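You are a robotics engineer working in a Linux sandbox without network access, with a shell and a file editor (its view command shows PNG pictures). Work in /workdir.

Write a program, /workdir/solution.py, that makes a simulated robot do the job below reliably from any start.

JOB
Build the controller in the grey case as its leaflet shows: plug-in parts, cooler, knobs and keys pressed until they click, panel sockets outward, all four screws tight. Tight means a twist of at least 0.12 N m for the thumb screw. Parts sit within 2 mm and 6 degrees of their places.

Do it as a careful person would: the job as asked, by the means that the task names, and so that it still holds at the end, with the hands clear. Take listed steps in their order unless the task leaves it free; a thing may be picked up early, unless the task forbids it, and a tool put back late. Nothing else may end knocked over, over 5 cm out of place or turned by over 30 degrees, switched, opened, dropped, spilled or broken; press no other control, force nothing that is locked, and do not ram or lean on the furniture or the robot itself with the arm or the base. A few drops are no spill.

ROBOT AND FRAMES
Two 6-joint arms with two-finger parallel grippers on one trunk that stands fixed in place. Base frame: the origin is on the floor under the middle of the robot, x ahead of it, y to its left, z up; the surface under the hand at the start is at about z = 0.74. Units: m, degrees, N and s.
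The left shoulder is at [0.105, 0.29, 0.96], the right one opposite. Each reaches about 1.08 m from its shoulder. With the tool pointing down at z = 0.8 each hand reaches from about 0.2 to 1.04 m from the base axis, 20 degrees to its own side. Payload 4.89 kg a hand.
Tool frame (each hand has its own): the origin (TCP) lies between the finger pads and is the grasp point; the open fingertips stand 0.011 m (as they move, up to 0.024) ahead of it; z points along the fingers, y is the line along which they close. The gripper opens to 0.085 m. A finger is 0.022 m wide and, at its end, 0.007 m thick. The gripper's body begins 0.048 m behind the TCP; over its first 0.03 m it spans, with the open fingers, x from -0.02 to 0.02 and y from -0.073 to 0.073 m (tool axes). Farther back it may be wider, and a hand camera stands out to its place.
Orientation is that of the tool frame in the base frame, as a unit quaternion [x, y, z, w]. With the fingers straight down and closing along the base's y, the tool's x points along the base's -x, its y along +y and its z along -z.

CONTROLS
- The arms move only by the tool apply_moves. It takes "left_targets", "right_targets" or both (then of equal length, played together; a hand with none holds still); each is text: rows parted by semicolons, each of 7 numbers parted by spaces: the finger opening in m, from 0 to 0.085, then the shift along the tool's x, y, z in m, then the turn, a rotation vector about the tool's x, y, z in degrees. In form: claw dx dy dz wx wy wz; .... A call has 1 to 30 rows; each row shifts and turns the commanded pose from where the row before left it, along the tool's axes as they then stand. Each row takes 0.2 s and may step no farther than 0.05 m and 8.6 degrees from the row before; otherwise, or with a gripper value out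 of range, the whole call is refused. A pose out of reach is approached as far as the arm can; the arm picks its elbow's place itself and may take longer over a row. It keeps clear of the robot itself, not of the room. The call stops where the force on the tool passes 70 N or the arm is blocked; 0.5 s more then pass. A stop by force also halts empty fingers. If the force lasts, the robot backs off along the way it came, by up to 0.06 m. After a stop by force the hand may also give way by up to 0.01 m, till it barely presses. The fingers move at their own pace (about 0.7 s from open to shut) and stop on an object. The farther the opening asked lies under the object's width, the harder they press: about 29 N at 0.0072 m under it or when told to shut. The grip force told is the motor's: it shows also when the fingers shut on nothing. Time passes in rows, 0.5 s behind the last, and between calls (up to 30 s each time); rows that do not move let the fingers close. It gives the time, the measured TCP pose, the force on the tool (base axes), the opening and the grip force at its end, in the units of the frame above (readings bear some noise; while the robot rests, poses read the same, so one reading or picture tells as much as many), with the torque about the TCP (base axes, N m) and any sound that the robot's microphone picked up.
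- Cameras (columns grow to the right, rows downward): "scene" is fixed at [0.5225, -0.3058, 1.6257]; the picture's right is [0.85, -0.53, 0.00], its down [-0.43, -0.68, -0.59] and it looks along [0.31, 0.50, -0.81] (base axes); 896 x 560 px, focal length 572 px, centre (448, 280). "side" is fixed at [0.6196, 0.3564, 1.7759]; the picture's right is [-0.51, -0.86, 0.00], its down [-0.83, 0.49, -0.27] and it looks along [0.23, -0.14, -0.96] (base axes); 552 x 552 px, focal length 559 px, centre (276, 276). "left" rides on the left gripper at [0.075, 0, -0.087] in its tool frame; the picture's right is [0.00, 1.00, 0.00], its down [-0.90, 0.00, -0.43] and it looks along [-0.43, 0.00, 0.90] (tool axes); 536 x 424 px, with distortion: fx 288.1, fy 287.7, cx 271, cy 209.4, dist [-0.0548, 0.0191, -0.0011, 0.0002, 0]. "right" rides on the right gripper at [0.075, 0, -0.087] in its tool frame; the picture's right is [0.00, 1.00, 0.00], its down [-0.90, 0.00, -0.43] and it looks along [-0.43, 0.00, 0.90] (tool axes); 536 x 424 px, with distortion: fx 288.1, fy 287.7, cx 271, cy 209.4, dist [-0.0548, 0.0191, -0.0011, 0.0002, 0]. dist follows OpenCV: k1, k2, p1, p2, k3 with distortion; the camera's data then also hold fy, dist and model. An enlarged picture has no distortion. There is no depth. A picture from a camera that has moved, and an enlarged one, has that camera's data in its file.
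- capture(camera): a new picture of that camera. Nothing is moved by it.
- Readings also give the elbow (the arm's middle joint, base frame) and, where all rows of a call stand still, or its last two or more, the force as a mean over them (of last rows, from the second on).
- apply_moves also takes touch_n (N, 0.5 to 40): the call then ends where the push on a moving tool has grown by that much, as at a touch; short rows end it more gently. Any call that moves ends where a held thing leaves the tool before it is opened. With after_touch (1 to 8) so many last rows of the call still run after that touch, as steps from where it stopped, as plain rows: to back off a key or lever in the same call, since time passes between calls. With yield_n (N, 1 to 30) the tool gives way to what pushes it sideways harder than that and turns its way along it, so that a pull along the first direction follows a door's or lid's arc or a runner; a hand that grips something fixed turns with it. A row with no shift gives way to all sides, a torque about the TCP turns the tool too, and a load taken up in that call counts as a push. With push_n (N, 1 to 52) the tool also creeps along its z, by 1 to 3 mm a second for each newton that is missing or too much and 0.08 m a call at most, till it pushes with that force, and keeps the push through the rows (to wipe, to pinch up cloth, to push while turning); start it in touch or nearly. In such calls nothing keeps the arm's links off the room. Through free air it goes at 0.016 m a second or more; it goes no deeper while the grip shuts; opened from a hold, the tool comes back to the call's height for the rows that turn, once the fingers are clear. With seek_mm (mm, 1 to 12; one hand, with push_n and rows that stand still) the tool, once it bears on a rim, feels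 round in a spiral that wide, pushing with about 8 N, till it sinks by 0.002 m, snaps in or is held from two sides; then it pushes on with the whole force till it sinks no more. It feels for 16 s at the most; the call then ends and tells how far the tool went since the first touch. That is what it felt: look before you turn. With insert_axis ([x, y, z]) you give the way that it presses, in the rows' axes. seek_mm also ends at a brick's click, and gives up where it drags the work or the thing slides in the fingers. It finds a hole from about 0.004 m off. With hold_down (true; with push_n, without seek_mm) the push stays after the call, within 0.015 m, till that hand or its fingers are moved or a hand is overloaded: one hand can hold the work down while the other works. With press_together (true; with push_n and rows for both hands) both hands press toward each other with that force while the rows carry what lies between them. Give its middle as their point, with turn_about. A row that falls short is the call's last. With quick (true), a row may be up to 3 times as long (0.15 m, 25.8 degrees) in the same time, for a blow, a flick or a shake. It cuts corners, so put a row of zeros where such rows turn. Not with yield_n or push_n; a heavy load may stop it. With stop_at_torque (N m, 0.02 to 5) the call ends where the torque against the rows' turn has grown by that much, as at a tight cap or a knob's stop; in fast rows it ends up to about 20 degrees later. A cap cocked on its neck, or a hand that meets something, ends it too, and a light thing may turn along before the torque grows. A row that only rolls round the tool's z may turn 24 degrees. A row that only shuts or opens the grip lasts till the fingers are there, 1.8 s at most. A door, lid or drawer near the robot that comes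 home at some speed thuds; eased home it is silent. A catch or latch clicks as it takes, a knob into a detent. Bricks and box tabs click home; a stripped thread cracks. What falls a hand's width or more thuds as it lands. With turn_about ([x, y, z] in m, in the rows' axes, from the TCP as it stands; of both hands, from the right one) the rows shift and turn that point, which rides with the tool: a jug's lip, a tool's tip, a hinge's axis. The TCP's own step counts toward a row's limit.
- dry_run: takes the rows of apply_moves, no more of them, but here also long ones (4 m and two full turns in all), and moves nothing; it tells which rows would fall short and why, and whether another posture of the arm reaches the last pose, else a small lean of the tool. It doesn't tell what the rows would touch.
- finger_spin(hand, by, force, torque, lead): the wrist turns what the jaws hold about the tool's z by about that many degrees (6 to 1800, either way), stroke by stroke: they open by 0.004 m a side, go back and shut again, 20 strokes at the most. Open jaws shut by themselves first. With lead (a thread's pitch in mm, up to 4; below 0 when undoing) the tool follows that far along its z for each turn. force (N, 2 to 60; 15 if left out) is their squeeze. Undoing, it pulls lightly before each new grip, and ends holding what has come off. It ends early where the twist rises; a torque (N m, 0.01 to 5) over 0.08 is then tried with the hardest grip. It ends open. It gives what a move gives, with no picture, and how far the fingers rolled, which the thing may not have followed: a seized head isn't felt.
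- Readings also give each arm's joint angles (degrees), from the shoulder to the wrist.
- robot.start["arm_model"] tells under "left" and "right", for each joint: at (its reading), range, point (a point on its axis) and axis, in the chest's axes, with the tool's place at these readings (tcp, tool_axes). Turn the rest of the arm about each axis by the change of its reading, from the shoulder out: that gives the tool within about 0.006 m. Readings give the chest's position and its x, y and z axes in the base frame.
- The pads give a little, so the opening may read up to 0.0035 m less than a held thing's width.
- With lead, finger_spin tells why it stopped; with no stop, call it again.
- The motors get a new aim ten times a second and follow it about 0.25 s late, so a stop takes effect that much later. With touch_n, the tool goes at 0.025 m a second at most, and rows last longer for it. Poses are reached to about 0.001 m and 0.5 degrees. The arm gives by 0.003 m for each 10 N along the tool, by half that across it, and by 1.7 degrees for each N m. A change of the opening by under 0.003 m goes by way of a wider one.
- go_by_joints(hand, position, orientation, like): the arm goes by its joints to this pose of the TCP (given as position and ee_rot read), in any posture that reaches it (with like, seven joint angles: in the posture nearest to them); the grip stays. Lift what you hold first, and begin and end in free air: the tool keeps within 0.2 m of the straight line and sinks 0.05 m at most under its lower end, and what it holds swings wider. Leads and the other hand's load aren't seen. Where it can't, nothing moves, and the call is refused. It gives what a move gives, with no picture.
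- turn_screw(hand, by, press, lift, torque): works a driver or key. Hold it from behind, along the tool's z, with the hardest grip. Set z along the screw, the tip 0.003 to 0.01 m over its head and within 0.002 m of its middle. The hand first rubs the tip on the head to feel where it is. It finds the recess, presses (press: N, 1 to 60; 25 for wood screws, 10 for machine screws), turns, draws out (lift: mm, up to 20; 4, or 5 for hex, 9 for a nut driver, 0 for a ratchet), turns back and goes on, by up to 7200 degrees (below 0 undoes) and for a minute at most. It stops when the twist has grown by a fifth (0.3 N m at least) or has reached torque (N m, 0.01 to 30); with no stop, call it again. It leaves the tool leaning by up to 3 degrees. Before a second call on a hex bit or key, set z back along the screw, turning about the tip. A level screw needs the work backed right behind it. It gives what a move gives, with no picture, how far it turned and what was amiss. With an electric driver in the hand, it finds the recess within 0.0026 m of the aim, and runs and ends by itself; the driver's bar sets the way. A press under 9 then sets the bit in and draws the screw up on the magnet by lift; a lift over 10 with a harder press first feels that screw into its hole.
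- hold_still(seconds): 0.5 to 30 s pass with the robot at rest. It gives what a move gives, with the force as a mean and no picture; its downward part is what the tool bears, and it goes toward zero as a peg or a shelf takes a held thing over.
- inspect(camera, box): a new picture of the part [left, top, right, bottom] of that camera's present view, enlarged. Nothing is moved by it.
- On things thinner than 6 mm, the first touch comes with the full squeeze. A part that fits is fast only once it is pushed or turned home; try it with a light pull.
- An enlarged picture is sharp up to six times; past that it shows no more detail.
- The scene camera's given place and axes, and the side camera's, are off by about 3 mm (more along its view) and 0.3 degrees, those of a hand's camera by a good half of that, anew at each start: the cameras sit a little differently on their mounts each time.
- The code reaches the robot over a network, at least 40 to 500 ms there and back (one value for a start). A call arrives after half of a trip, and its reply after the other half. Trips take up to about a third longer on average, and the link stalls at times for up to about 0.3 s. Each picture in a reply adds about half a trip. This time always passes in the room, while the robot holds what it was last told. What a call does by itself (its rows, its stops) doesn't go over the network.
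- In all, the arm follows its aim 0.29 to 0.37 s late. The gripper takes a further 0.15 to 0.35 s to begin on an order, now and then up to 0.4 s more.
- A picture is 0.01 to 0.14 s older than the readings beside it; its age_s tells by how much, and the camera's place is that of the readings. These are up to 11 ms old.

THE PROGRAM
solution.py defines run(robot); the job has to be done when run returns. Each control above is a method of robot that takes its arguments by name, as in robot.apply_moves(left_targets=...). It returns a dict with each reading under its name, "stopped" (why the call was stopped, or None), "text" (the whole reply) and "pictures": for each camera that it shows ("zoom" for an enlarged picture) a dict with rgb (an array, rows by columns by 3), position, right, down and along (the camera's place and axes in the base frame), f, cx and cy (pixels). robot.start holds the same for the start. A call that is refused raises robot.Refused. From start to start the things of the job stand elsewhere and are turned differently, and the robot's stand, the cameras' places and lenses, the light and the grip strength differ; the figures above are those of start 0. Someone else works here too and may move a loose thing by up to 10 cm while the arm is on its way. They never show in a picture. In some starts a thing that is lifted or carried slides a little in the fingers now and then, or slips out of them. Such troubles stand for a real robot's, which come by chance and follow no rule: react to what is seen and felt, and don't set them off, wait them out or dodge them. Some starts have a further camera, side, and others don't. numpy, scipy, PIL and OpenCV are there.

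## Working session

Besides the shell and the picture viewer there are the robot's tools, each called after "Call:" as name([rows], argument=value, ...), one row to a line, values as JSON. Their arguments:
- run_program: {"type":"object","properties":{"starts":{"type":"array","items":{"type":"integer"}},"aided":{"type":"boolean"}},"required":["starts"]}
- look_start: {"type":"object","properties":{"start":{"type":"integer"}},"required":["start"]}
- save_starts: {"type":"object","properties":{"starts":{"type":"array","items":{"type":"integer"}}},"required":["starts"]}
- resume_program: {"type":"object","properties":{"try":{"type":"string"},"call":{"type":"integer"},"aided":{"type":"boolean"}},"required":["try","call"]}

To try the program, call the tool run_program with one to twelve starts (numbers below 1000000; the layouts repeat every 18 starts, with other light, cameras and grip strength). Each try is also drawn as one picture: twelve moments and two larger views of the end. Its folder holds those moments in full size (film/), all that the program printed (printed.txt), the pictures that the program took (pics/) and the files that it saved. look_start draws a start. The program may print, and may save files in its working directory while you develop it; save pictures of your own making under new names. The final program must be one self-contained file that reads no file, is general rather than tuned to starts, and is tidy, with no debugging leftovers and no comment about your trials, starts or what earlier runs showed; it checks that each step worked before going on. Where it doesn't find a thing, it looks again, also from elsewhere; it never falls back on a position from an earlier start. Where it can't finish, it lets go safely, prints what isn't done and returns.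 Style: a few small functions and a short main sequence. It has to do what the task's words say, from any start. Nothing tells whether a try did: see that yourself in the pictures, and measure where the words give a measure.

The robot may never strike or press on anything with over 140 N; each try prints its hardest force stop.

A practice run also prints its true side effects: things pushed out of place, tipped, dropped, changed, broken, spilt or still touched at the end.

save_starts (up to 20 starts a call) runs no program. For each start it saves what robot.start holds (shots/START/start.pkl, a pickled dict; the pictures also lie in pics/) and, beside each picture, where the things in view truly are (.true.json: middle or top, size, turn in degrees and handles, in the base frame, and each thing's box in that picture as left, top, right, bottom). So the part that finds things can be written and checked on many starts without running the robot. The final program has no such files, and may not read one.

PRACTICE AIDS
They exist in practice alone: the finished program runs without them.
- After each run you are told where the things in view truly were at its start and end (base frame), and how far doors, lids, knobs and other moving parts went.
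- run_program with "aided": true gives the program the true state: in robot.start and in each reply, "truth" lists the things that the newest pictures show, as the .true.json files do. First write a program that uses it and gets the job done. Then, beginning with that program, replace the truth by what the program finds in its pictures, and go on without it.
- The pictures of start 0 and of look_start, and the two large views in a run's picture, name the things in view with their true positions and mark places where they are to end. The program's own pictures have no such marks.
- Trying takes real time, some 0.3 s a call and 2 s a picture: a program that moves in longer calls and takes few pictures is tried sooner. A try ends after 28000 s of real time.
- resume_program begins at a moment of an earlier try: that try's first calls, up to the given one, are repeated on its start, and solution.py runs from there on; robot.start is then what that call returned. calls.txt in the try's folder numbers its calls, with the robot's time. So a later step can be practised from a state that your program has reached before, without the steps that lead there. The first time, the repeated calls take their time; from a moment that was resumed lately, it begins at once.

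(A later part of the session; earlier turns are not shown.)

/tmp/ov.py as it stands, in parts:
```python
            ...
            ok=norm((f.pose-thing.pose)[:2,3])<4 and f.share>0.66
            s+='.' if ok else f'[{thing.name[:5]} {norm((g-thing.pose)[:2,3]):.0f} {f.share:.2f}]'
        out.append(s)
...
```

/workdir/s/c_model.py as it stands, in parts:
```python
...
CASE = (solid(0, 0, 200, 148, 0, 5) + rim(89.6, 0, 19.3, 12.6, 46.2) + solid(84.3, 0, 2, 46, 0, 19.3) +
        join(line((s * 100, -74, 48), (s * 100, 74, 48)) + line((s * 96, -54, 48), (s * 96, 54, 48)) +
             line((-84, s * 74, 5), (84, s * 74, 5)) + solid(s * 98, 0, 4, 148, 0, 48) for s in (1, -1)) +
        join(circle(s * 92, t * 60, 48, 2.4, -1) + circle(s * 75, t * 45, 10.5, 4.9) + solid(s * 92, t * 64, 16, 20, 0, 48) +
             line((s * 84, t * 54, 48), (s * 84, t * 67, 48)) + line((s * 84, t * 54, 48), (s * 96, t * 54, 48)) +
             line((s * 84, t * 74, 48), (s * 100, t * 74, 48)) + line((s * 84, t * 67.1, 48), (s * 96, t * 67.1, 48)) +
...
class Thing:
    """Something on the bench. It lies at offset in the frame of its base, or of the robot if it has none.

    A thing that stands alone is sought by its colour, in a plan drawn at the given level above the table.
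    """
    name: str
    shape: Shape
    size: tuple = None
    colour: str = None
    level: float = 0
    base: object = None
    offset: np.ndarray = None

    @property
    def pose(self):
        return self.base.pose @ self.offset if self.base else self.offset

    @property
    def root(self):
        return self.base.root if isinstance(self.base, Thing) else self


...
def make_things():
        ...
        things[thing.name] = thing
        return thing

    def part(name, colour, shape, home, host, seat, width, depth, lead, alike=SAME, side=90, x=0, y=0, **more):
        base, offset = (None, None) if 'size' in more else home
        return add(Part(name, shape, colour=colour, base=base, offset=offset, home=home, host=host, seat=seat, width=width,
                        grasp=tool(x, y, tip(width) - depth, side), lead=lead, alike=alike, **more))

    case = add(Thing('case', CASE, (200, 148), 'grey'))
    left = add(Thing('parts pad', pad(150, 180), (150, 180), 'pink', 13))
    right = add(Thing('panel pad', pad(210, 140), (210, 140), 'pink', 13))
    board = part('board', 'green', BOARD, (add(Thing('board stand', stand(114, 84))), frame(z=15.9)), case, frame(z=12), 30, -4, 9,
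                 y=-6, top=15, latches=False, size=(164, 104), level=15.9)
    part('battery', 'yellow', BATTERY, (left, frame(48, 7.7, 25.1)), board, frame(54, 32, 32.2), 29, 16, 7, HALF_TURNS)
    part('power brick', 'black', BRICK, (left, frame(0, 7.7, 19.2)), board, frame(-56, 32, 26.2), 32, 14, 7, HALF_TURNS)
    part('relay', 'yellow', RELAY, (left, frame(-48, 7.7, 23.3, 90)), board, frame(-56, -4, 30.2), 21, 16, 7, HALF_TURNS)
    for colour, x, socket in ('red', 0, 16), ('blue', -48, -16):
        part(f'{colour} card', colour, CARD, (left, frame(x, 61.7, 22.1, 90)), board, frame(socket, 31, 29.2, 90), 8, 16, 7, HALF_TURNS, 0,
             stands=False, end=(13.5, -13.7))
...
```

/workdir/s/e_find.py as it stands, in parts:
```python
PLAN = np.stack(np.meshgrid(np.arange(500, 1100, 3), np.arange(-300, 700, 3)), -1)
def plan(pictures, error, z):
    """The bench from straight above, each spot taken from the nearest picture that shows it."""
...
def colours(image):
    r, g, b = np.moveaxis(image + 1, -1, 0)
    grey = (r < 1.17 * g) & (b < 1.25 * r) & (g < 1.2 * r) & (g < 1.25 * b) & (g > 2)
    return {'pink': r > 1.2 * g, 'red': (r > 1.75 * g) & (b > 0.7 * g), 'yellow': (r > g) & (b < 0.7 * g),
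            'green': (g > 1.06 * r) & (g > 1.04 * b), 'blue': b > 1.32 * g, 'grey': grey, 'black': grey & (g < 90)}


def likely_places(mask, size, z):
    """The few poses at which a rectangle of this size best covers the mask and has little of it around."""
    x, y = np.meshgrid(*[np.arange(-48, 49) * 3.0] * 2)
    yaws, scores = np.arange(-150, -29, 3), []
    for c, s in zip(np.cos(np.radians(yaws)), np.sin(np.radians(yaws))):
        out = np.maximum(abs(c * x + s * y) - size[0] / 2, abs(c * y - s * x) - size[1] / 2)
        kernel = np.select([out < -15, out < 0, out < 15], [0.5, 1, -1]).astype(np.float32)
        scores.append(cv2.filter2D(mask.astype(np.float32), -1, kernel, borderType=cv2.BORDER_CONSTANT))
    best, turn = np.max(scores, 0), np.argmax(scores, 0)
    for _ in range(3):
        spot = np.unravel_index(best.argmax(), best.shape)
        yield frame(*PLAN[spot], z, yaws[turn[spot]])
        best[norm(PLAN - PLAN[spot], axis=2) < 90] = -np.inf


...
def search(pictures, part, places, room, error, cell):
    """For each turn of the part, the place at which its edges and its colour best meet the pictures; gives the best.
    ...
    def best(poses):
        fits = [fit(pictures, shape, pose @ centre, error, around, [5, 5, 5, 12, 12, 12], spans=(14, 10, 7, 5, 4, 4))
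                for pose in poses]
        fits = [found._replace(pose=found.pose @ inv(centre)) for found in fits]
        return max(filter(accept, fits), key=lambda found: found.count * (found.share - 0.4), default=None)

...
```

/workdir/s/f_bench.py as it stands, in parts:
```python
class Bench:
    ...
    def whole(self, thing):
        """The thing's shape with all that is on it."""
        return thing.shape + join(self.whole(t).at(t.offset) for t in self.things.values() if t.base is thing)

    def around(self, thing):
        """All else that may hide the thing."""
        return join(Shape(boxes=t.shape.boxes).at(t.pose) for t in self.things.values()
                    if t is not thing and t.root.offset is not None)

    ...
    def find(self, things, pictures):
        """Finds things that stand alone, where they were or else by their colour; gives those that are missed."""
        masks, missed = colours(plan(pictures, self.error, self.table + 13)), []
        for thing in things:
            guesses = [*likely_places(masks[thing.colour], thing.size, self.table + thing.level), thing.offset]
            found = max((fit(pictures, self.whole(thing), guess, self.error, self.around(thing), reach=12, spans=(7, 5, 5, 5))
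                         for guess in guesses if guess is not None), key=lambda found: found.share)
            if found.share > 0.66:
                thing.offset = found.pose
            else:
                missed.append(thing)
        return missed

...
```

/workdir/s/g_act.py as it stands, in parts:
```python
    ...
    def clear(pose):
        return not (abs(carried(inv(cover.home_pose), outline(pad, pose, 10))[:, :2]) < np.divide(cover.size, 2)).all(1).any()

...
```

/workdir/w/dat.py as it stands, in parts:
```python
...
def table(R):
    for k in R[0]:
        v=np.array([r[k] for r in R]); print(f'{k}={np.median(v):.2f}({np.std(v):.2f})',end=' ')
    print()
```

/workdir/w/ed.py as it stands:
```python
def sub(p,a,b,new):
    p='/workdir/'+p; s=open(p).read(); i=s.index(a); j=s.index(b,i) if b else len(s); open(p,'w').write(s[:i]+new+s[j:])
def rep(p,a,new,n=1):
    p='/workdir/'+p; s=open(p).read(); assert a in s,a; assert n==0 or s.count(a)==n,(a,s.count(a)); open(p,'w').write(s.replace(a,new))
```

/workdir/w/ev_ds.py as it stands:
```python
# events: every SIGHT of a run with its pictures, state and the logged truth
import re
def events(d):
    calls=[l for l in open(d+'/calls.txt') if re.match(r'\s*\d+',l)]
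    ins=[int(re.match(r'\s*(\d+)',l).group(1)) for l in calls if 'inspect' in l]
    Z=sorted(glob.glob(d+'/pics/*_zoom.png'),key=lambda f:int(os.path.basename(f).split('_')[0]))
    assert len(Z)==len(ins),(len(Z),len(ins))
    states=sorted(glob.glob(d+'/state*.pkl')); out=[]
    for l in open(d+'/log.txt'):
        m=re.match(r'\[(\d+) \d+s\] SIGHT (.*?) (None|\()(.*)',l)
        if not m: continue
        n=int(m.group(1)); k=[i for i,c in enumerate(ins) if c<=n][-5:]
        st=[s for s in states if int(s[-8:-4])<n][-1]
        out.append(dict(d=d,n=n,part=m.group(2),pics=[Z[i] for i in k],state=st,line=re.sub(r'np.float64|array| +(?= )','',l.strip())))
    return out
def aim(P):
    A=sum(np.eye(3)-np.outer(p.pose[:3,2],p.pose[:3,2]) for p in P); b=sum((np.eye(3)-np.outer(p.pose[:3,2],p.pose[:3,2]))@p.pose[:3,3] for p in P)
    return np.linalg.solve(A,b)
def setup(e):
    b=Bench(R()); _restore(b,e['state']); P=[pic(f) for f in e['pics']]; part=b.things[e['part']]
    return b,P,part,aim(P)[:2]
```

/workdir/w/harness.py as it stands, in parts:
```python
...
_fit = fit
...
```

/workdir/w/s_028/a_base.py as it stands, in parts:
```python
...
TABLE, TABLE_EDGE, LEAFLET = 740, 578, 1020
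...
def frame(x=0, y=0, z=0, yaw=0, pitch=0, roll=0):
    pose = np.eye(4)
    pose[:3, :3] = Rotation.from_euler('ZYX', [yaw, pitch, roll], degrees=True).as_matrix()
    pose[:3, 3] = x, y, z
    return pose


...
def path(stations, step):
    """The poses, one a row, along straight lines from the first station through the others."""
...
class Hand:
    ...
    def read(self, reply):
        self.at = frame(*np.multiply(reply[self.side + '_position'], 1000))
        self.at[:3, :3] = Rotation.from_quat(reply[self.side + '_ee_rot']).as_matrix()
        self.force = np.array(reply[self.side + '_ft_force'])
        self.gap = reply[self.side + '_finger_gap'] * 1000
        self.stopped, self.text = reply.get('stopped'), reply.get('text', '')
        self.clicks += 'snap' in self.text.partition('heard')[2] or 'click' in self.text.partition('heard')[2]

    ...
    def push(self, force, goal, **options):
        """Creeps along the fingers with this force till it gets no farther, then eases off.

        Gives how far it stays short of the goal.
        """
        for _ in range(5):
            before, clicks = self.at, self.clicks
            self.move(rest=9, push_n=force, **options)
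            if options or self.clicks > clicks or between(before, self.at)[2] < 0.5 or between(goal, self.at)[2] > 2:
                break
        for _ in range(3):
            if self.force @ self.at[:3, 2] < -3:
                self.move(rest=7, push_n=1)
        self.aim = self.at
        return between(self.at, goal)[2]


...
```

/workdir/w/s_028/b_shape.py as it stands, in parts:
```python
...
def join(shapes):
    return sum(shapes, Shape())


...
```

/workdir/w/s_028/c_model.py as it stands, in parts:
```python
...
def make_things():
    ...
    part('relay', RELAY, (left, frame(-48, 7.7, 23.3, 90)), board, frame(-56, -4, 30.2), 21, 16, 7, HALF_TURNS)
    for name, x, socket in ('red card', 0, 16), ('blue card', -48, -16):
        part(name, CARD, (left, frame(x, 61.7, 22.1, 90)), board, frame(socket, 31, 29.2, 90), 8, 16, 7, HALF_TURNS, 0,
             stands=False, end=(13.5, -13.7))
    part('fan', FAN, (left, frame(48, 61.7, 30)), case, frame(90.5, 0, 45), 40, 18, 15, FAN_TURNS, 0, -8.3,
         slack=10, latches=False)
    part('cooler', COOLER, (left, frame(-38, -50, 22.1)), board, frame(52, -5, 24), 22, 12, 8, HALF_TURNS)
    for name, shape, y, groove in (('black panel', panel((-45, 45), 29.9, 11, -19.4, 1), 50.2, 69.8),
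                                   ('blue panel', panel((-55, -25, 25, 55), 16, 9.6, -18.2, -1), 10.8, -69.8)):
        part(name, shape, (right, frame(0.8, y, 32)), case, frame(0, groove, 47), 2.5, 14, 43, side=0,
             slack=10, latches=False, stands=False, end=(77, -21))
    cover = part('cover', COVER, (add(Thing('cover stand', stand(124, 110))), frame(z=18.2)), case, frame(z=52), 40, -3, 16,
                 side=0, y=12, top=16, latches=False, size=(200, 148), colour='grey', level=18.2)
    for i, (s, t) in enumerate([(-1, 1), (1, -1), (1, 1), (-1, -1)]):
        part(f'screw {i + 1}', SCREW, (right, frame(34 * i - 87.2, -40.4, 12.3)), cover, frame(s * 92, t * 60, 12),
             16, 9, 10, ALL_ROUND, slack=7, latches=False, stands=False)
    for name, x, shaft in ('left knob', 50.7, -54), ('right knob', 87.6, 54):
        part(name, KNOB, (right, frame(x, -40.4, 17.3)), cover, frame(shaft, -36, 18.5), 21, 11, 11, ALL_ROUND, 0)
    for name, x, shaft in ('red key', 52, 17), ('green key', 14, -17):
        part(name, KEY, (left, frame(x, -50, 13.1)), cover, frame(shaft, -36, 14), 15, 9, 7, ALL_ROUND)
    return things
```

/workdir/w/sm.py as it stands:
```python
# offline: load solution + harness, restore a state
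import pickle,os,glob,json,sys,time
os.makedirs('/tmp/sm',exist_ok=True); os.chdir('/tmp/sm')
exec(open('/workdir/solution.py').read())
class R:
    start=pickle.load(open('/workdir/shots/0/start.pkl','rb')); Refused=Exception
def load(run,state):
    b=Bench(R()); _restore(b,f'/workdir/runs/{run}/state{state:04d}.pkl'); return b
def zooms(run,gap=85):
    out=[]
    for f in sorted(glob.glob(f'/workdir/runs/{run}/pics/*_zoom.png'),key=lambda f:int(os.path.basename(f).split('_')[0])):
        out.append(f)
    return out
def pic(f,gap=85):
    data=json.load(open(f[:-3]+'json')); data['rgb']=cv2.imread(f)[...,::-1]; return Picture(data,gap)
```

```bash
cd /workdir && cat > /tmp/ov2.py <<'E'
exec(open('/workdir/w/sm.py').read()); exec(open('/workdir/w/ev_ds.py').read())
def note(*a): pass
rows=[]
for d,name in ('027_start52','battery'),('027_start54','black panel'),('027_start59','cover'):
    D='/workdir/runs/'+d
    calls=[l for l in open(D+'/calls.txt') if re.match(r'\s*\d+',l)]
    ins=[int(re.match(r'\s*(\d+)',l).group(1)) for l in calls if 'inspect' in l]; Z=zooms(d)
    n=[int(l[1:].split()[0]) for l in open(D+'/log.txt') if l.strip().endswith('== build_in '+name)][0]
    k=[i for i,c in enumerate(ins) if c>n][:2]; P=[pic(Z[i]) for i in k]; b=load(d,n)
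    im=plan(P,b.error,b.table+13); m=colours(im)
    rows+=[np.clip(im[...,::-1],0,255),np.dstack([m['grey']*255]*3)]
cv2.imwrite('/workdir/w/a.png',cv2.resize(np.hstack(rows).astype(np.uint8),None,fx=1.6,fy=1.6))
E
python3 /tmp/ov2.py
```

```text
(no output)
```

View /workdir/w/a.png

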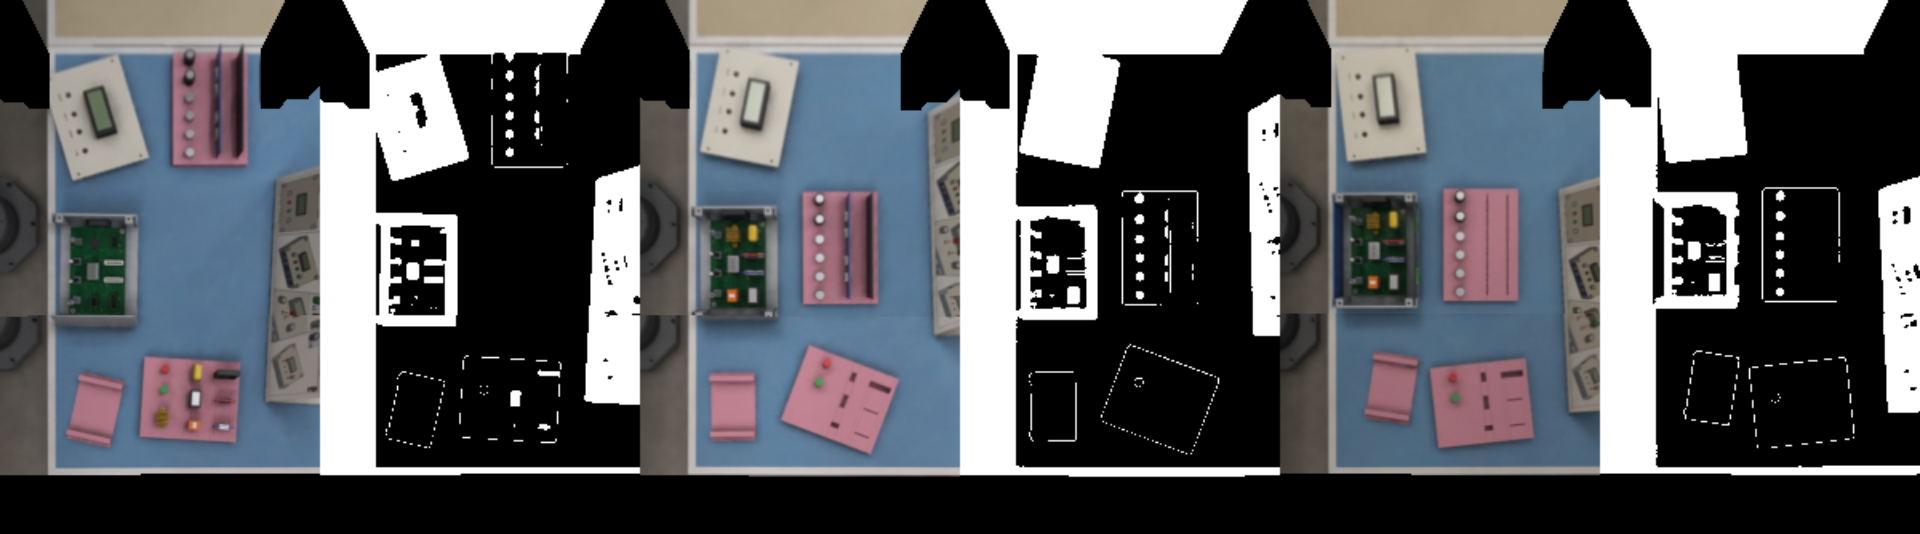

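```bash
cd /workdir && cat > /tmp/e.py <<'E'
exec(open('/workdir/w/ed.py').read())
sub('s/e_find.py',"    return {'pink'","def likely_places",'''    green = (g > 1.06 * r) & (g > 1.04 * b)
    return {'pink': r > 1.2 * g, 'red': (r > 1.75 * g) & (b > 0.7 * g), 'yellow': (r > g) & (b < 0.7 * g), 'green': green,
            'blue': b > 1.32 * g, 'grey': grey, 'black': grey & (g < 90), 'grey and green': grey | green}


''')
rep('s/e_find.py',"    yaws, scores = np.arange(-150, -29, 3), []","    mask, yaws, scores = np.float32(mask & (PLAN[..., 0] > TABLE_EDGE)), np.arange(-150, -29, 3), []")
rep('s/e_find.py',"cv2.filter2D(mask.astype(np.float32), -1","cv2.filter2D(mask, -1")
rep('s/e_find.py',"    for _ in range(3):\n        spot = np.unravel_index(best.argmax()","    for _ in range(5):\n        spot = np.unravel_index(best.argmax()")
rep('s/c_model.py',"Thing('case', CASE, (200, 148), 'grey')","Thing('case', CASE, (200, 148), 'grey and green')")
E
python3 /tmp/e.py; ./mk.sh w/t14.py; sed -i "s/s+='.' if ok/s+=f'{[x is g for x in G].index(True)}' if ok/" /tmp/ov.py; (python3 /tmp/ov.py 0 > /tmp/fd0.txt 2>&1 & python3 /tmp/ov.py 1 > /tmp/fd1.txt 2>&1; wait); sort /tmp/fd?.txt | cut -c1-220
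```

```text
52 100 100 100 100 100 000 000
53 100 100 100 100 100 000 000
54 000 100 100 100 100 [case 33 0.35]00 000
55 100 100 100 100 100 000 000
56 100 100 100 100 100 [case 29 0.38]00 000
57 100 100 100 100 100 000 [case 28 0.33]00
58 100 100 100 100 100 000 000
59 000 100 100 100 100 000 000
60 100 100 100 100 100 000 [case 35 0.29]00
61 000 000 100 100 100 000 000
62 000 100 100 100 100 000 [case 34 0.33]00
63 100 100 200 200 100 000 000
```

```bash
cd /workdir && cat > /tmp/e.py <<'E'
exec(open('/workdir/w/ed.py').read())
rep('s/e_find.py',"    for _ in range(5):\n        spot = np.unravel_index(best.argmax()","    for _ in range(4):\n        spot = np.unravel_index(best.argmax()")
sub('s/f_bench.py',"        masks, missed = colours(plan","            if found.share > 0.66",'''        plans, missed = [colours(plan(pictures, self.error, self.table + z)) for z in (13, 48)], []
        for thing in things:
            guesses = [pose for masks in plans for pose in likely_places(masks[thing.colour], thing.size, self.table + thing.level)]
            found = max((fit(pictures, self.whole(thing), guess, self.error, self.around(thing), reach=12, spans=(7, 5, 5, 5))
                         for guess in [*guesses, thing.offset] if guess is not None), key=lambda found: found.share)
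''')
rep('s/c_model.py',"A thing that stands alone is sought by its colour, in a plan drawn at the given level above the table.","A thing that stands alone has a size, and its frame lies at the given level above the table.")
E
python3 /tmp/e.py; ./mk.sh w/t14.py; cat > /tmp/ov.py <<'E'
exec(open('/workdir/w/sm.py').read()); exec(open('/workdir/w/ev_ds.py').read())
def note(*a): pass
S=[]
def fit(*a,**k):
    f=_fit(*a,**k); S.append(f); return f
for d in sorted(glob.glob('/workdir/runs/027*'))[int(sys.argv[1])::2]:
    calls=[l for l in open(d+'/calls.txt') if re.match(r'\s*\d+',l)]
    ins=[int(re.match(r'\s*(\d+)',l).group(1)) for l in calls if 'inspect' in l]
    Z=zooms(os.path.basename(d)); out=[]; t0=time.time()
    for name in 'fan','blue panel','cover','screw 1','green key':
        n=[int(l[1:].split()[0]) for l in open(d+'/log.txt') if l.strip().endswith('== build_in '+name)][0]
        k=[i for i,c in enumerate(ins) if c>n][:2]; P=[pic(Z[i]) for i in k]; b=load(os.path.basename(d),n); s=[]
        for thing in [b.things[x] for x in ('case','parts pad','panel pad')]:
            true=thing.pose; thing.offset=frame(-70,70)@true; S.clear(); b.find([thing],P)
            e=norm((thing.pose-true)[:2,3]); other=max(f.share for f in S if norm((f.pose-true)[:2,3])>6); good=max([f.share for f in S if norm((f.pose-true)[:2,3])<6]+[0]); thing.offset=true
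            s.append(f'{good*100:.0f}/{other*100:.0f}'+(f'!{e:.0f}' if e>2.5 else ''))
        out.append(' '.join(s))
    print(d[-2:],' | '.join(out),f'{(time.time()-t0)/15:.1f}s',flush=True)
E
(python3 /tmp/ov.py 0 > /tmp/fd0.txt 2>&1 & python3 /tmp/ov.py 1 > /tmp/fd1.txt 2>&1; wait); sort /tmp/fd?.txt | cut -c1-220
```

```text
52 81/53 91/53 91/44 | 79/50 100/51 83/44 | 78/42 100/48 87/46 | 78/54 100/57 86/51 | 82/50 100/63 100/72 5.5s
53 85/50 90/57 88/49 | 82/39 100/49 84/43 | 83/38 100/51 83/49 | 82/30 100/61 83/43 | 84/44 100/60 100/69 5.7s
54 81/41 88/53 84/54 | 79/44 100/47 84/53 | 78/36 100/56 83/53 | 76/36 100/51 81/49 | 83/39 100/50 100/65 5.6s
55 82/49 91/52 87/53 | 80/54 100/53 83/52 | 80/42 100/54 81/52 | 76/51 100/59 83/46 | 80/54 100/55 100/70 5.6s
56 82/44 87/55 88/54 | 79/42 100/47 84/49 | 80/40 100/55 85/47 | 81/51 100/51 86/55 | 86/50 100/41 100/59 5.4s
57 82/45 86/56 84/54!4 | 79/41 100/54 87/51 | 80/39 100/54 87/54 | 81/31 100/53 87/49 | 83/42 100/45 100/60 5.2s
58 83/41 92/47 83/54!3 | 82/50 100/57 82/47 | 81/41 100/54 82/47 | 80/30 100/51 81/52 | 84/37 100/49 100/64 5.6s
59 80/41 88/50 85/48 | 79/40 100/49 82/40 | 81/37 100/50 80/39 | 81/32 100/50 81/46 | 82/36 100/64 100/72 5.6s
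60 81/44 86/52 86/52!3 | 79/39 99/50 80/44 | 78/38 98/50 82/52 | 78/46 99/48 82/45 | 79/37 100/45 100/61 5.8s
61 84/47 91/54 85/53!3 | 81/41 100/53 85/51 | 81/39 100/54 83/56 | 80/32 100/54 85/54 | 83/37 100/46 100/68 5.4s
62 84/45 90/55 86/54 | 82/38 100/57 83/50 | 82/39 100/51 83/55 | 82/40 100/55 85/46 | 84/40 100/47 100/68 5.6s
63 82/47 89/54 88/55 | 82/50 100/49 83/46 | 82/36 100/49 81/41 | 78/34 100/52 81/42 | 85/40 100/57 100/60 5.7s
```

```bash
cd /workdir && python3 - <<'E'
import re,glob
for f in sorted(glob.glob('/workdir/runs/02[0178]*/log.txt')+glob.glob('/workdir/runs/019*/log.txt')):
    cur='';out=[];prev=None
    for l in open(f):
        m=re.search(r'\] == (\w+) ?(.*)',l)
        if m: cur=m.group(1)+' '+m.group(2)
        m=re.search(r'\[(\d+) .*fit sees \[.*?\] ([\d.]+)',l)
        if m and float(m.group(2))<0.45: out.append(f'{m.group(1)} {cur} {m.group(2)}')
    if out: print(f[-19:-8],'; '.join(out)[:200])
E
```

```text
027_start61 697 pick_up green key 0.00
```

```bash
cd /workdir && grep -h "fit " runs/021_start38/log.txt | awk '{print $4}' | sort | uniq -c; python3 - <<'E'
import re,glob
for f in sorted(glob.glob('/workdir/runs/02[0-8]*/log.txt')+glob.glob('/workdir/runs/01[89]*/log.txt')):
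    cur='';out=[];prev=None
    for l in open(f):
        m=re.search(r'\] == (\w+) ?(.*)',l)
        if m: cur=m.group(1)+' '+m.group(2)
        m=re.search(r'\[(\d+) .*fit (sees|look) \[(.*?)\] ([\d.]+)',l)
        if m and float(m.group(4))<0.45: out.append(f'{m.group(1)} {cur} {m.group(4)}')
    if out: print(f[-19:-8],'; '.join(out)[:170])
E
grep -il "moved\|someone" runs/02[078]*/printed.txt runs/02[078]*/calls.txt | head
```

```text
      1 calibrate
      9 find
     27 in_hand
     58 look
018_start20 341 place cover 0.00
/018_start4 329 place cover 0.00
/018_start6 60 fetch battery 0.42; 350 place cover 0.00
019_start23 324 place black panel 0.00
019_start25 207 place fan 0.25; 325 place screw 1 0.28
019_start27 300 place black panel 0.00
019_start28 219 fetch cooler 0.00; 249 place cooler 0.08; 286 place black panel 0.00
019_start33 50 place board 0.26; 66 place battery 0.29
020_start36 205 fetch fan 0.00; 230 fetch cooler 0.00; 251 bring_panel_pad  0.00; 276 fetch blue panel 0.00; 301 fetch blue panel 0.00; 309 fetch blue panel 0.00; 323 fetch blue pane
020_start37 172 fetch red card 0.00; 180 fetch red card 0.00; 205 fetch blue card 0.00; 261 fetch fan 0.00; 275 fetch fan 0.00; 289 fetch fan 0.00; 308 fetch cooler 0.00; 322 fetch c
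020_start38 240 fetch fan 0.00; 254 fetch cooler 0.00; 270 bring_panel_pad  0.00; 295 fetch blue panel 0.00; 320 fetch blue panel 0.00; 345 fetch screw 1 0.00; 370 fetch screw 2 0.00
020_start39 168 fetch blue card 0.00; 177 fetch blue card 0.00; 256 bring_panel_pad  0.00; 281 fetch blue panel 0.00; 291 fetch cover 0.00; 316 fetch screw 1 0.00; 341 fetch screw 2 
020_start41 163 fetch red card 0.00; 177 fetch red card 0.00; 191 fetch red card 0.00; 210 fetch blue card 0.00; 224 fetch blue card 0.00; 232 fetch blue card 0.00; 251 fetch fan 0.0
020_start44 53 place board 0.40; 72 place battery 0.25; 189 fetch red card 0.00; 209 fetch red card 0.00; 229 fetch red card 0.00; 254 fetch blue card 0.00; 274 fetch blue card 0.00;
020_start47 134 fetch relay 0.00; 142 fetch relay 0.00; 150 fetch relay 0.00; 163 fetch red card 0.00; 188 fetch blue card 0.00; 213 fetch fan 0.00; 221 fetch fan 0.00; 260 bring_pan
020_start51 56 place board 0.38; 162 place red card 0.41; 200 fetch blue card 0.00; 208 fetch blue card 0.00; 228 fetch blue card 0.00; 241 fetch fan 0.00; 249 fetch fan 0.00; 257 fe
021_start36 541 fetch left knob 0.16; 594 fetch red key 0.12; 610 fetch green key 0.12
021_start37 640 fetch right knob 0.16
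021_start38 561 fetch left knob 0.20
021_start39 470 fetch screw 2 0.43; 478 fetch screw 2 0.43; 486 fetch screw 2 0.43; 509 fetch screw 3 0.43; 517 fetch screw 3 0.42; 532 fetch screw 4 0.43; 548 fetch screw 4 0.43
021_start40 690 fetch red key 0.20
021_start41 677 fetch green key 0.27
021_start42 348 place blue panel 0.38
021_start51 673 fetch green key 0.10
025_start37 512 pick_up cover 0.12; 550 place cover 0.43; 641 pick_up screw 1 0.27; 1247 pick_up screw 2 0.31; 1532 pick_up right knob 0.15; 1841 pick_up green key 0.40
025_start38 1135 pick_up cover 0.05; 1948 pick_up red key 0.00
025_start39 602 pick_up cover 0.11; 681 drag cover 0.35
026_start39 303 place black panel 0.40; 455 pick_up green key 0.00
027_start61 697 pick_up green key 0.00
```

```bash
cd /workdir && cp -r s w/s_029 && df -h /workdir | tail -1 && du -sh runs
```

```text
/dev/vda        252G  9.3G   72G  12% /
3.9G	runs
```

Call:
run_program(starts=[72,73,74,75,76,77,78,79], aided=true)

```text
start 72: the program ran to its end; ended at 2430 s after 1012 calls; force stops 0; side effects: none; picture: runs/029_start72/film.png
truly, at the start (base frame, m): controller case middle [0.807, 0.179, 0.764], turned -112.0 degrees; main board middle [0.671, 0.461, 0.78], turned -91.0 degrees; case fan middle [0.971, 0.426, 0.763], turned -70.0 degrees; input panel middle [0.905, -0.078, 0.764], turned -87.0 degrees; output panel middle [0.948, -0.076, 0.764], turned -87.0 degrees; controller cover middle [0.704, -0.098, 0.764], turned -79.0 degrees; plug-in relay middle [0.887, 0.498, 0.761], turned 20.0 degrees; power brick middle [0.903, 0.453, 0.759], turned -70.0 degrees; radio card middle [0.937, 0.516, 0.761], turned -70.0 degrees; input card middle [0.954, 0.471, 0.761], turned 110.0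 degrees; backup battery middle [0.92, 0.408, 0.762], turned -70.0 degrees; processor cooler middle [0.836, 0.468, 0.764], turned -70.0 degrees; key cap middle [0.854, 0.419, 0.759], turned -70.0 degrees; key cap middle [0.867, 0.384, 0.759], turned -70.0 degrees; thumb screw middle [0.851, 0.006, 0.754], turned -87.0 degrees; thumb screw middle [0.853, -0.028, 0.754], turned -87.0 degrees
truly, at the end (base frame, m): controller case middle [0.684, 0.198, 0.764], turned -90.0 degrees; main board middle [0.684, 0.198, 0.777], turned -90.0 degrees; case fan middle [0.684, 0.107, 0.766], turned -90.0 degrees; input panel middle [0.612, 0.198, 0.767], turned -90.0 degrees; output panel middle [0.756, 0.197, 0.767], turned -90.0 degrees; controller cover middle [0.684, 0.198, 0.798], turned -90.0 degrees; plug-in relay middle [0.68, 0.254, 0.768], turned -91.0 degrees; power brick middle [0.716, 0.254, 0.766], turned -90.0 degrees; radio card middle [0.716, 0.214, 0.769], turned -90.0 degrees; input card middle [0.716, 0.182, 0.768], turned 90.0 degrees; backup battery middle [0.716, 0.144, 0.769], turned -90.0 degrees; processor cooler middle [0.679, 0.146, 0.766], turned -90.0 degrees; key cap middle [0.829, 0.422, 0.759], turned -69.0 degrees; key cap middle [0.648, 0.181, 0.8], turned 23.0 degrees; thumb screw middle [0.852, 0.013, 0.754], turned -86.0 degrees; thumb screw middle [0.624, 0.106, 0.796], turned -122.0 degrees

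start 73: the program ran to its end; ended at 2528 s after 1079 calls; force stops 0; side effects: none; picture: runs/029_start73/film.png
truly, at the start (base frame, m): controller case middle [0.808, 0.203, 0.764], turned -74.0 degrees; main board middle [0.701, 0.454, 0.78], turned -101.0 degrees; case fan middle [0.973, 0.428, 0.763], turned -70.0 degrees; input panel middle [0.889, -0.043, 0.764], turned -91.0 degrees; output panel middle [0.933, -0.043, 0.764], turned -91.0 degrees; controller cover middle [0.687, -0.07, 0.764], turned -79.0 degrees; plug-in relay middle [0.889, 0.5, 0.761], turned 20.0 degrees; power brick middle [0.906, 0.455, 0.759], turned -70.0 degrees; radio card middle [0.94, 0.518, 0.761], turned -70.0 degrees; input card middle [0.956, 0.473, 0.761], turned 110.0 degrees; backup battery middle [0.922, 0.41, 0.762], turned -70.0 degrees; processor cooler middle [0.838, 0.47, 0.764], turned -70.0 degrees; key cap middle [0.856, 0.422, 0.759], turned -70.0 degrees; key cap middle [0.869, 0.386, 0.759], turned -70.0 degrees; thumb screw middle [0.841, 0.045, 0.754], turned -91.0 degrees; thumb screw middle [0.841, 0.011, 0.754], turned -91.0 degrees
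truly, at the end (base frame, m): controller case middle [0.672, 0.204, 0.764], turned -89.0 degrees; main board middle [0.671, 0.205, 0.777], turned -89.0 degrees; case fan middle [0.673, 0.114, 0.766], turned -90.0 degrees; input panel middle [0.599, 0.204, 0.767], turned -89.0 degrees; output panel middle [0.744, 0.205, 0.767], turned 91.0 degrees; controller cover middle [0.672, 0.204, 0.798], turned -90.0 degrees; plug-in relay middle [0.666, 0.261, 0.769], turned -89.0 degrees; power brick middle [0.702, 0.262, 0.766], turned -89.0 degrees; radio card middle [0.702, 0.221, 0.768], turned -89.0 degrees; input card middle [0.703, 0.189, 0.769], turned 91.0 degrees; backup battery middle [0.704, 0.151, 0.77], turned -90.0 degrees; processor cooler middle [0.667, 0.153, 0.766], turned -89.0 degrees; key cap middle [0.832, 0.421, 0.759], turned -69.0 degrees; key cap middle [0.635, 0.187, 0.8], turned -79.0 degrees; thumb screw middle [0.842, 0.048, 0.754], turned -91.0 degrees; thumb screw middle [0.613, 0.112, 0.796], turned -83.0 degrees

start 74: the program ran to its end; ended at 1696 s after 863 calls; force stops 0; side effects: none; picture: runs/029_start74/film.png
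truly, at the start (base frame, m): controller case middle [0.861, 0.184, 0.764], turned -97.0 degrees; main board middle [0.677, 0.459, 0.78], turned -66.0 degrees; case fan middle [0.928, 0.363, 0.763], turned -105.0 degrees; input panel middle [0.916, -0.084, 0.764], turned -88.0 degrees; output panel middle [0.959, -0.082, 0.764], turned -88.0 degrees; controller cover middle [0.723, -0.086, 0.764], turned -85.0 degrees; plug-in relay middle [0.9, 0.469, 0.761], turned -15.0 degrees; power brick middle [0.888, 0.423, 0.759], turned -105.0 degrees; radio card middle [0.952, 0.456, 0.761], turned -105.0 degrees; input card middle [0.94, 0.409, 0.761], turned 75.0 degrees; backup battery middle [0.876, 0.376, 0.762], turned -105.0 degrees; processor cooler middle [0.842, 0.474, 0.764], turned -105.0 degrees; key cap middle [0.828, 0.424, 0.759], turned -105.0 degrees; key cap middle [0.819, 0.387, 0.759], turned -105.0 degrees; thumb screw middle [0.864, 0.001, 0.754], turned -88.0 degrees; thumb screw middle [0.865, -0.033, 0.754], turned -88.0 degrees
truly, at the end (base frame, m): controller case middle [0.685, 0.194, 0.764], turned -90.0 degrees; main board middle [0.686, 0.194, 0.777], turned -90.0 degrees; case fan middle [0.686, 0.104, 0.766], turned -90.0 degrees; input panel middle [0.613, 0.194, 0.767], turned -90.0 degrees; output panel middle [0.758, 0.194, 0.767], turned -90.0 degrees; controller cover middle [0.686, 0.195, 0.798], turned -90.0 degrees; plug-in relay middle [0.682, 0.251, 0.768], turned -90.0 degrees; power brick middle [0.718, 0.25, 0.767], turned -90.0 degrees; radio card middle [0.717, 0.21, 0.768], turned -90.0 degrees; input card middle [0.717, 0.178, 0.769], turned 90.0 degrees; backup battery middle [0.718, 0.14, 0.77], turned -90.0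 degrees; processor cooler middle [0.681, 0.142, 0.766], turned -89.0 degrees; key cap middle [0.65, 0.211, 0.8], turned 12.0 degrees; key cap middle [0.813, 0.389, 0.759], turned -105.0 degrees; thumb screw middle [0.863, 0.004, 0.754], turned -88.0 degrees; thumb screw middle [0.865, -0.03, 0.754], turned -88.0 degrees

start 75: the program did not end by itself; ended at 1287 s after 608 calls; force stops 0; side effects: none; picture: runs/029_start75/film.png
truly, at the start (base frame, m): controller case middle [0.824, 0.205, 0.764], turned -89.0 degrees; main board middle [0.683, 0.474, 0.78], turned -86.0 degrees; case fan middle [0.956, 0.444, 0.763], turned -67.0 degrees; input panel middle [0.93, -0.032, 0.764], turned -99.0 degrees; output panel middle [0.973, -0.039, 0.764], turned -99.0 degrees; controller cover middle [0.722, -0.057, 0.764], turned -78.0 degrees; plug-in relay middle [0.869, 0.511, 0.761], turned 23.0 degrees; power brick middle [0.887, 0.467, 0.759], turned -67.0 degrees; radio card middle [0.918, 0.532, 0.761], turned -67.0 degrees; input card middle [0.937, 0.488, 0.761], turned 113.0 degrees; backup battery middle [0.906, 0.423, 0.762], turned -67.0 degrees; processor cooler middle [0.819, 0.479, 0.764], turned -67.0 degrees; key cap middle [0.84, 0.431, 0.759], turned -67.0 degrees; key cap middle [0.854, 0.396, 0.759], turned -67.0 degrees; thumb screw middle [0.895, 0.061, 0.754], turned -99.0 degrees; thumb screw middle [0.89, 0.028, 0.754], turned -99.0 degrees
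truly, at the end (base frame, m): controller case middle [0.682, 0.224, 0.764], turned -90.0 degrees; main board middle [0.681, 0.224, 0.777], turned -90.0 degrees; case fan middle [0.681, 0.134, 0.766], turned -90.0 degrees; input panel middle [0.609, 0.224, 0.767], turned -90.0 degrees; output panel middle [0.754, 0.224, 0.767], turned -90.0 degrees; controller cover middle [0.681, 0.225, 0.798], turned -90.0 degrees; plug-in relay middle [0.677, 0.28, 0.769], turned -90.0 degrees; power brick middle [0.713, 0.28, 0.766], turned -90.0 degrees; radio card middle [0.713, 0.24, 0.768], turned -90.0 degrees; input card middle [0.713, 0.208, 0.768], turned 90.0 degrees; backup battery middle [0.713, 0.17, 0.769], turned -90.0 degrees; processor cooler middle [0.676, 0.172, 0.766], turned -90.0 degrees; key cap middle [0.832, 0.434, 0.759], turned -66.0 degrees; key cap middle [0.847, 0.4, 0.759], turned -66.0 degrees; thumb screw middle [0.835, 0.245, 0.754], turned -89.0 degrees; thumb screw middle [0.646, 0.136, 0.803], turned -39.0 degrees

start 76: the program ran to its end; ended at 1566 s after 818 calls; force stops 0; side effects: none; picture: runs/029_start76/film.png
truly, at the start (base frame, m): controller case middle [0.816, 0.204, 0.764], turned -95.0 degrees; main board middle [0.67, 0.447, 0.78], turned -78.0 degrees; case fan middle [0.964, 0.394, 0.763], turned -103.0 degrees; input panel middle [0.925, -0.04, 0.764], turned -79.0 degrees; output panel middle [0.968, -0.031, 0.764], turned -79.0 degrees; controller cover middle [0.704, -0.088, 0.764], turned -75.0 degrees; plug-in relay middle [0.933, 0.5, 0.761], turned -13.0 degrees; power brick middle [0.923, 0.453, 0.759], turned -103.0 degrees; radio card middle [0.986, 0.488, 0.761], turned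 -103.0 degrees; input card middle [0.975, 0.441, 0.761], turned 77.0 degrees; backup battery middle [0.912, 0.406, 0.762], turned -103.0 degrees; processor cooler middle [0.875, 0.503, 0.764], turned -103.0 degrees; key cap middle [0.863, 0.452, 0.759], turned -103.0 degrees; key cap middle [0.854, 0.415, 0.759], turned -103.0 degrees; thumb screw middle [0.86, 0.036, 0.754], turned -79.0 degrees; thumb screw middle [0.867, 0.003, 0.754], turned -79.0 degrees
truly, at the end (base frame, m): controller case middle [0.684, 0.193, 0.764], turned -90.0 degrees; main board middle [0.684, 0.194, 0.777], turned -90.0 degrees; case fan middle [0.684, 0.103, 0.766], turned -90.0 degrees; input panel middle [0.611, 0.194, 0.767], turned -90.0 degrees; output panel middle [0.756, 0.193, 0.767], turned -90.0 degrees; controller cover middle [0.684, 0.194, 0.798], turned -89.0 degrees; plug-in relay middle [0.679, 0.25, 0.769], turned -90.0 degrees; power brick middle [0.715, 0.25, 0.766], turned -90.0 degrees; radio card middle [0.715, 0.21, 0.768], turned -90.0 degrees; input card middle [0.715, 0.178, 0.768], turned 90.0 degrees; backup battery middle [0.716, 0.14, 0.77], turned -89.0 degrees; processor cooler middle [0.679, 0.142, 0.766], turned -90.0 degrees; key cap middle [0.827, 0.455, 0.759], turned -103.0 degrees; key cap middle [0.819, 0.418, 0.759], turned -103.0 degrees; thumb screw middle [0.743, 0.286, 0.796], turned -76.0 degrees; thumb screw middle [0.867, 0.006, 0.754], turned -80.0 degrees

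start 77: the program ran to its end; ended at 2556 s after 1024 calls; force stops 0; side effects: none; picture: runs/029_start77/film.png
truly, at the start (base frame, m): controller case middle [0.892, 0.187, 0.764], turned -105.0 degrees; main board middle [0.707, 0.425, 0.78], turned -81.0 degrees; case fan middle [0.941, 0.401, 0.763], turned -96.0 degrees; input panel middle [0.883, -0.095, 0.764], turned -87.0 degrees; output panel middle [0.927, -0.093, 0.764], turned -87.0 degrees; controller cover middle [0.688, -0.105, 0.764], turned -96.0 degrees; plug-in relay middle [0.897, 0.502, 0.761], turned -6.0 degrees; power brick middle [0.892, 0.454, 0.759], turned -96.0 degrees; radio card middle [0.951, 0.496, 0.761], turned -96.0 degrees; input card middle [0.946, 0.448, 0.761], turned 84.0 degrees; backup battery middle [0.888, 0.406, 0.762], turned -96.0 degrees; processor cooler middle [0.839, 0.498, 0.764], turned -96.0 degrees; key cap middle [0.833, 0.446, 0.759], turned -96.0 degrees; key cap middle [0.829, 0.408, 0.759], turned -96.0 degrees; thumb screw middle [0.829, -0.011, 0.754], turned -87.0 degrees; thumb screw middle [0.831, -0.045, 0.754], turned -87.0 degrees
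truly, at the end (base frame, m): controller case middle [0.682, 0.173, 0.764], turned -89.0 degrees; main board middle [0.682, 0.173, 0.777], turned -89.0 degrees; case fan middle [0.684, 0.082, 0.766], turned -89.0 degrees; input panel middle [0.61, 0.172, 0.767], turned -89.0 degrees; output panel middle [0.754, 0.174, 0.767], turned -89.0 degrees; controller cover middle [0.682, 0.173, 0.798], turned -89.0 degrees; plug-in relay middle [0.677, 0.229, 0.768], turned -89.0 degrees; power brick middle [0.713, 0.229, 0.767], turned -89.0 degrees; radio card middle [0.712, 0.19, 0.768], turned -89.0 degrees; input card middle [0.713, 0.158, 0.769], turned 91.0 degrees; backup battery middle [0.715, 0.12, 0.77], turned 91.0 degrees; processor cooler middle [0.678, 0.121, 0.766], turned -89.0 degrees; key cap middle [0.828, 0.448, 0.759], turned -95.0 degrees; key cap middle [0.825, 0.409, 0.759], turned -95.0 degrees; thumb screw middle [0.741, 0.266, 0.796], turned -132.0 degrees; thumb screw middle [0.831, -0.046, 0.754], turned -86.0 degrees

start 78: the program ran to its end; ended at 1835 s after 816 calls; force stops 0; side effects: wj front panel is still touched; picture: runs/029_start78/film.png
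truly, at the start (base frame, m): controller case middle [0.897, 0.179, 0.764], turned -65.0 degrees; main board middle [0.664, 0.396, 0.78], turned -83.0 degrees; case fan middle [0.941, 0.431, 0.763], turned -72.0 degrees; input panel middle [0.943, -0.089, 0.764], turned -97.0 degrees; output panel middle [0.987, -0.094, 0.764], turned -97.0 degrees; controller cover middle [0.754, -0.094, 0.764], turned -87.0 degrees; plug-in relay middle [0.859, 0.505, 0.761], turned 18.0 degrees; power brick middle [0.875, 0.46, 0.759], turned -72.0 degrees; radio card middle [0.911, 0.522, 0.761], turned -72.0 degrees; input card middle [0.926, 0.477, 0.761], turned 108.0 degrees; backup battery middle [0.89, 0.414, 0.762], turned -72.0 degrees; processor cooler middle [0.808, 0.477, 0.764], turned -72.0 degrees; key cap middle [0.824, 0.428, 0.759], turned -72.0 degrees; key cap middle [0.836, 0.392, 0.759], turned -72.0 degrees; thumb screw middle [0.905, 0.003, 0.754], turned -97.0 degrees; thumb screw middle [0.901, -0.03, 0.754], turned -97.0 degrees
truly, at the end (base frame, m): controller case middle [0.685, 0.16, 0.764], turned -89.0 degrees; main board middle [0.685, 0.16, 0.777], turned -90.0 degrees; case fan middle [0.686, 0.069, 0.766], turned -89.0 degrees; input panel middle [0.569, 0.495, 0.923], turned -1.0 degrees; output panel middle [0.757, 0.16, 0.779], turned -89.0 degrees; controller cover middle [0.754, -0.094, 0.764], turned -87.0 degrees; plug-in relay middle [0.68, 0.216, 0.769], turned -89.0 degrees; power brick middle [0.717, 0.216, 0.767], turned -88.0 degrees; radio card middle [0.716, 0.176, 0.769], turned -89.0 degrees; input card middle [0.716, 0.144, 0.768], turned 90.0 degrees; backup battery middle [0.717, 0.106, 0.769], turned -90.0 degrees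; processor cooler middle [0.68, 0.108, 0.766], turned -89.0 degrees; key cap middle [0.824, 0.428, 0.759], turned -72.0 degrees; key cap middle [0.836, 0.392, 0.759], turned -72.0 degrees; thumb screw middle [0.835, 0.244, 0.754], turned -90.0 degrees; thumb screw middle [0.836, 0.21, 0.754], turned -90.0 degrees
DEADEND the blue panel could not be built in
Stopped: the blue panel could not be built in. Not built in: blue panel, cover, screw 1, screw 2, screw 3, screw 4, left knob, right knob, red key, green key
Not cleared away: the arm was stopped on its way.

start 79: the program ran to its end; ended at 2289 s after 1068 calls; force stops 0; side effects: none; picture: runs/029_start79/film.png
truly, at the start (base frame, m): controller case middle [0.875, 0.18, 0.764], turned -104.0 degrees; main board middle [0.67, 0.494, 0.78], turned -94.0 degrees; case fan middle [0.933, 0.402, 0.763], turned -97.0 degrees; input panel middle [0.945, -0.097, 0.764], turned -98.0 degrees; output panel middle [0.988, -0.103, 0.764], turned -98.0 degrees; controller cover middle [0.706, -0.083, 0.764], turned -72.0 degrees; plug-in relay middle [0.892, 0.504, 0.761], turned -7.0 degrees; power brick middle [0.886, 0.457, 0.759], turned -97.0 degrees; radio card middle [0.945, 0.498, 0.761], turned -97.0 degrees; input card middle [0.939, 0.45, 0.761], turned 83.0 degrees; backup battery middle [0.88, 0.409, 0.762], turned -97.0 degrees; processor cooler middle [0.833, 0.501, 0.764], turned -97.0 degrees; key cap middle [0.826, 0.45, 0.759], turned -97.0 degrees; key cap middle [0.822, 0.412, 0.759], turned -97.0 degrees; thumb screw middle [0.908, -0.004, 0.754], turned -98.0 degrees; thumb screw middle [0.903, -0.038, 0.754], turned -98.0 degrees
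truly, at the end (base frame, m): controller case middle [0.691, 0.227, 0.764], turned -89.0 degrees; main board middle [0.691, 0.227, 0.777], turned -89.0 degrees; case fan middle [0.692, 0.137, 0.766], turned -89.0 degrees; input panel middle [0.619, 0.227, 0.767], turned -89.0 degrees; output panel middle [0.763, 0.228, 0.767], turned -89.0 degrees; controller cover middle [0.691, 0.228, 0.798], turned -90.0 degrees; plug-in relay middle [0.687, 0.283, 0.768], turned -89.0 degrees; power brick middle [0.723, 0.284, 0.766], turned -89.0 degrees; radio card middle [0.722, 0.244, 0.768], turned -90.0 degrees; input card middle [0.723, 0.212, 0.768], turned 91.0 degrees; backup battery middle [0.724, 0.174, 0.77], turned -90.0 degrees; processor cooler middle [0.687, 0.175, 0.766], turned -90.0 degrees; key cap middle [0.827, 0.451, 0.759], turned -97.0 degrees; key cap middle [0.822, 0.413, 0.759], turned -97.0 degrees; thumb screw middle [0.75, 0.32, 0.796], turned 79.0 degrees; thumb screw middle [0.903, -0.036, 0.754], turned -97.0 degrees
```

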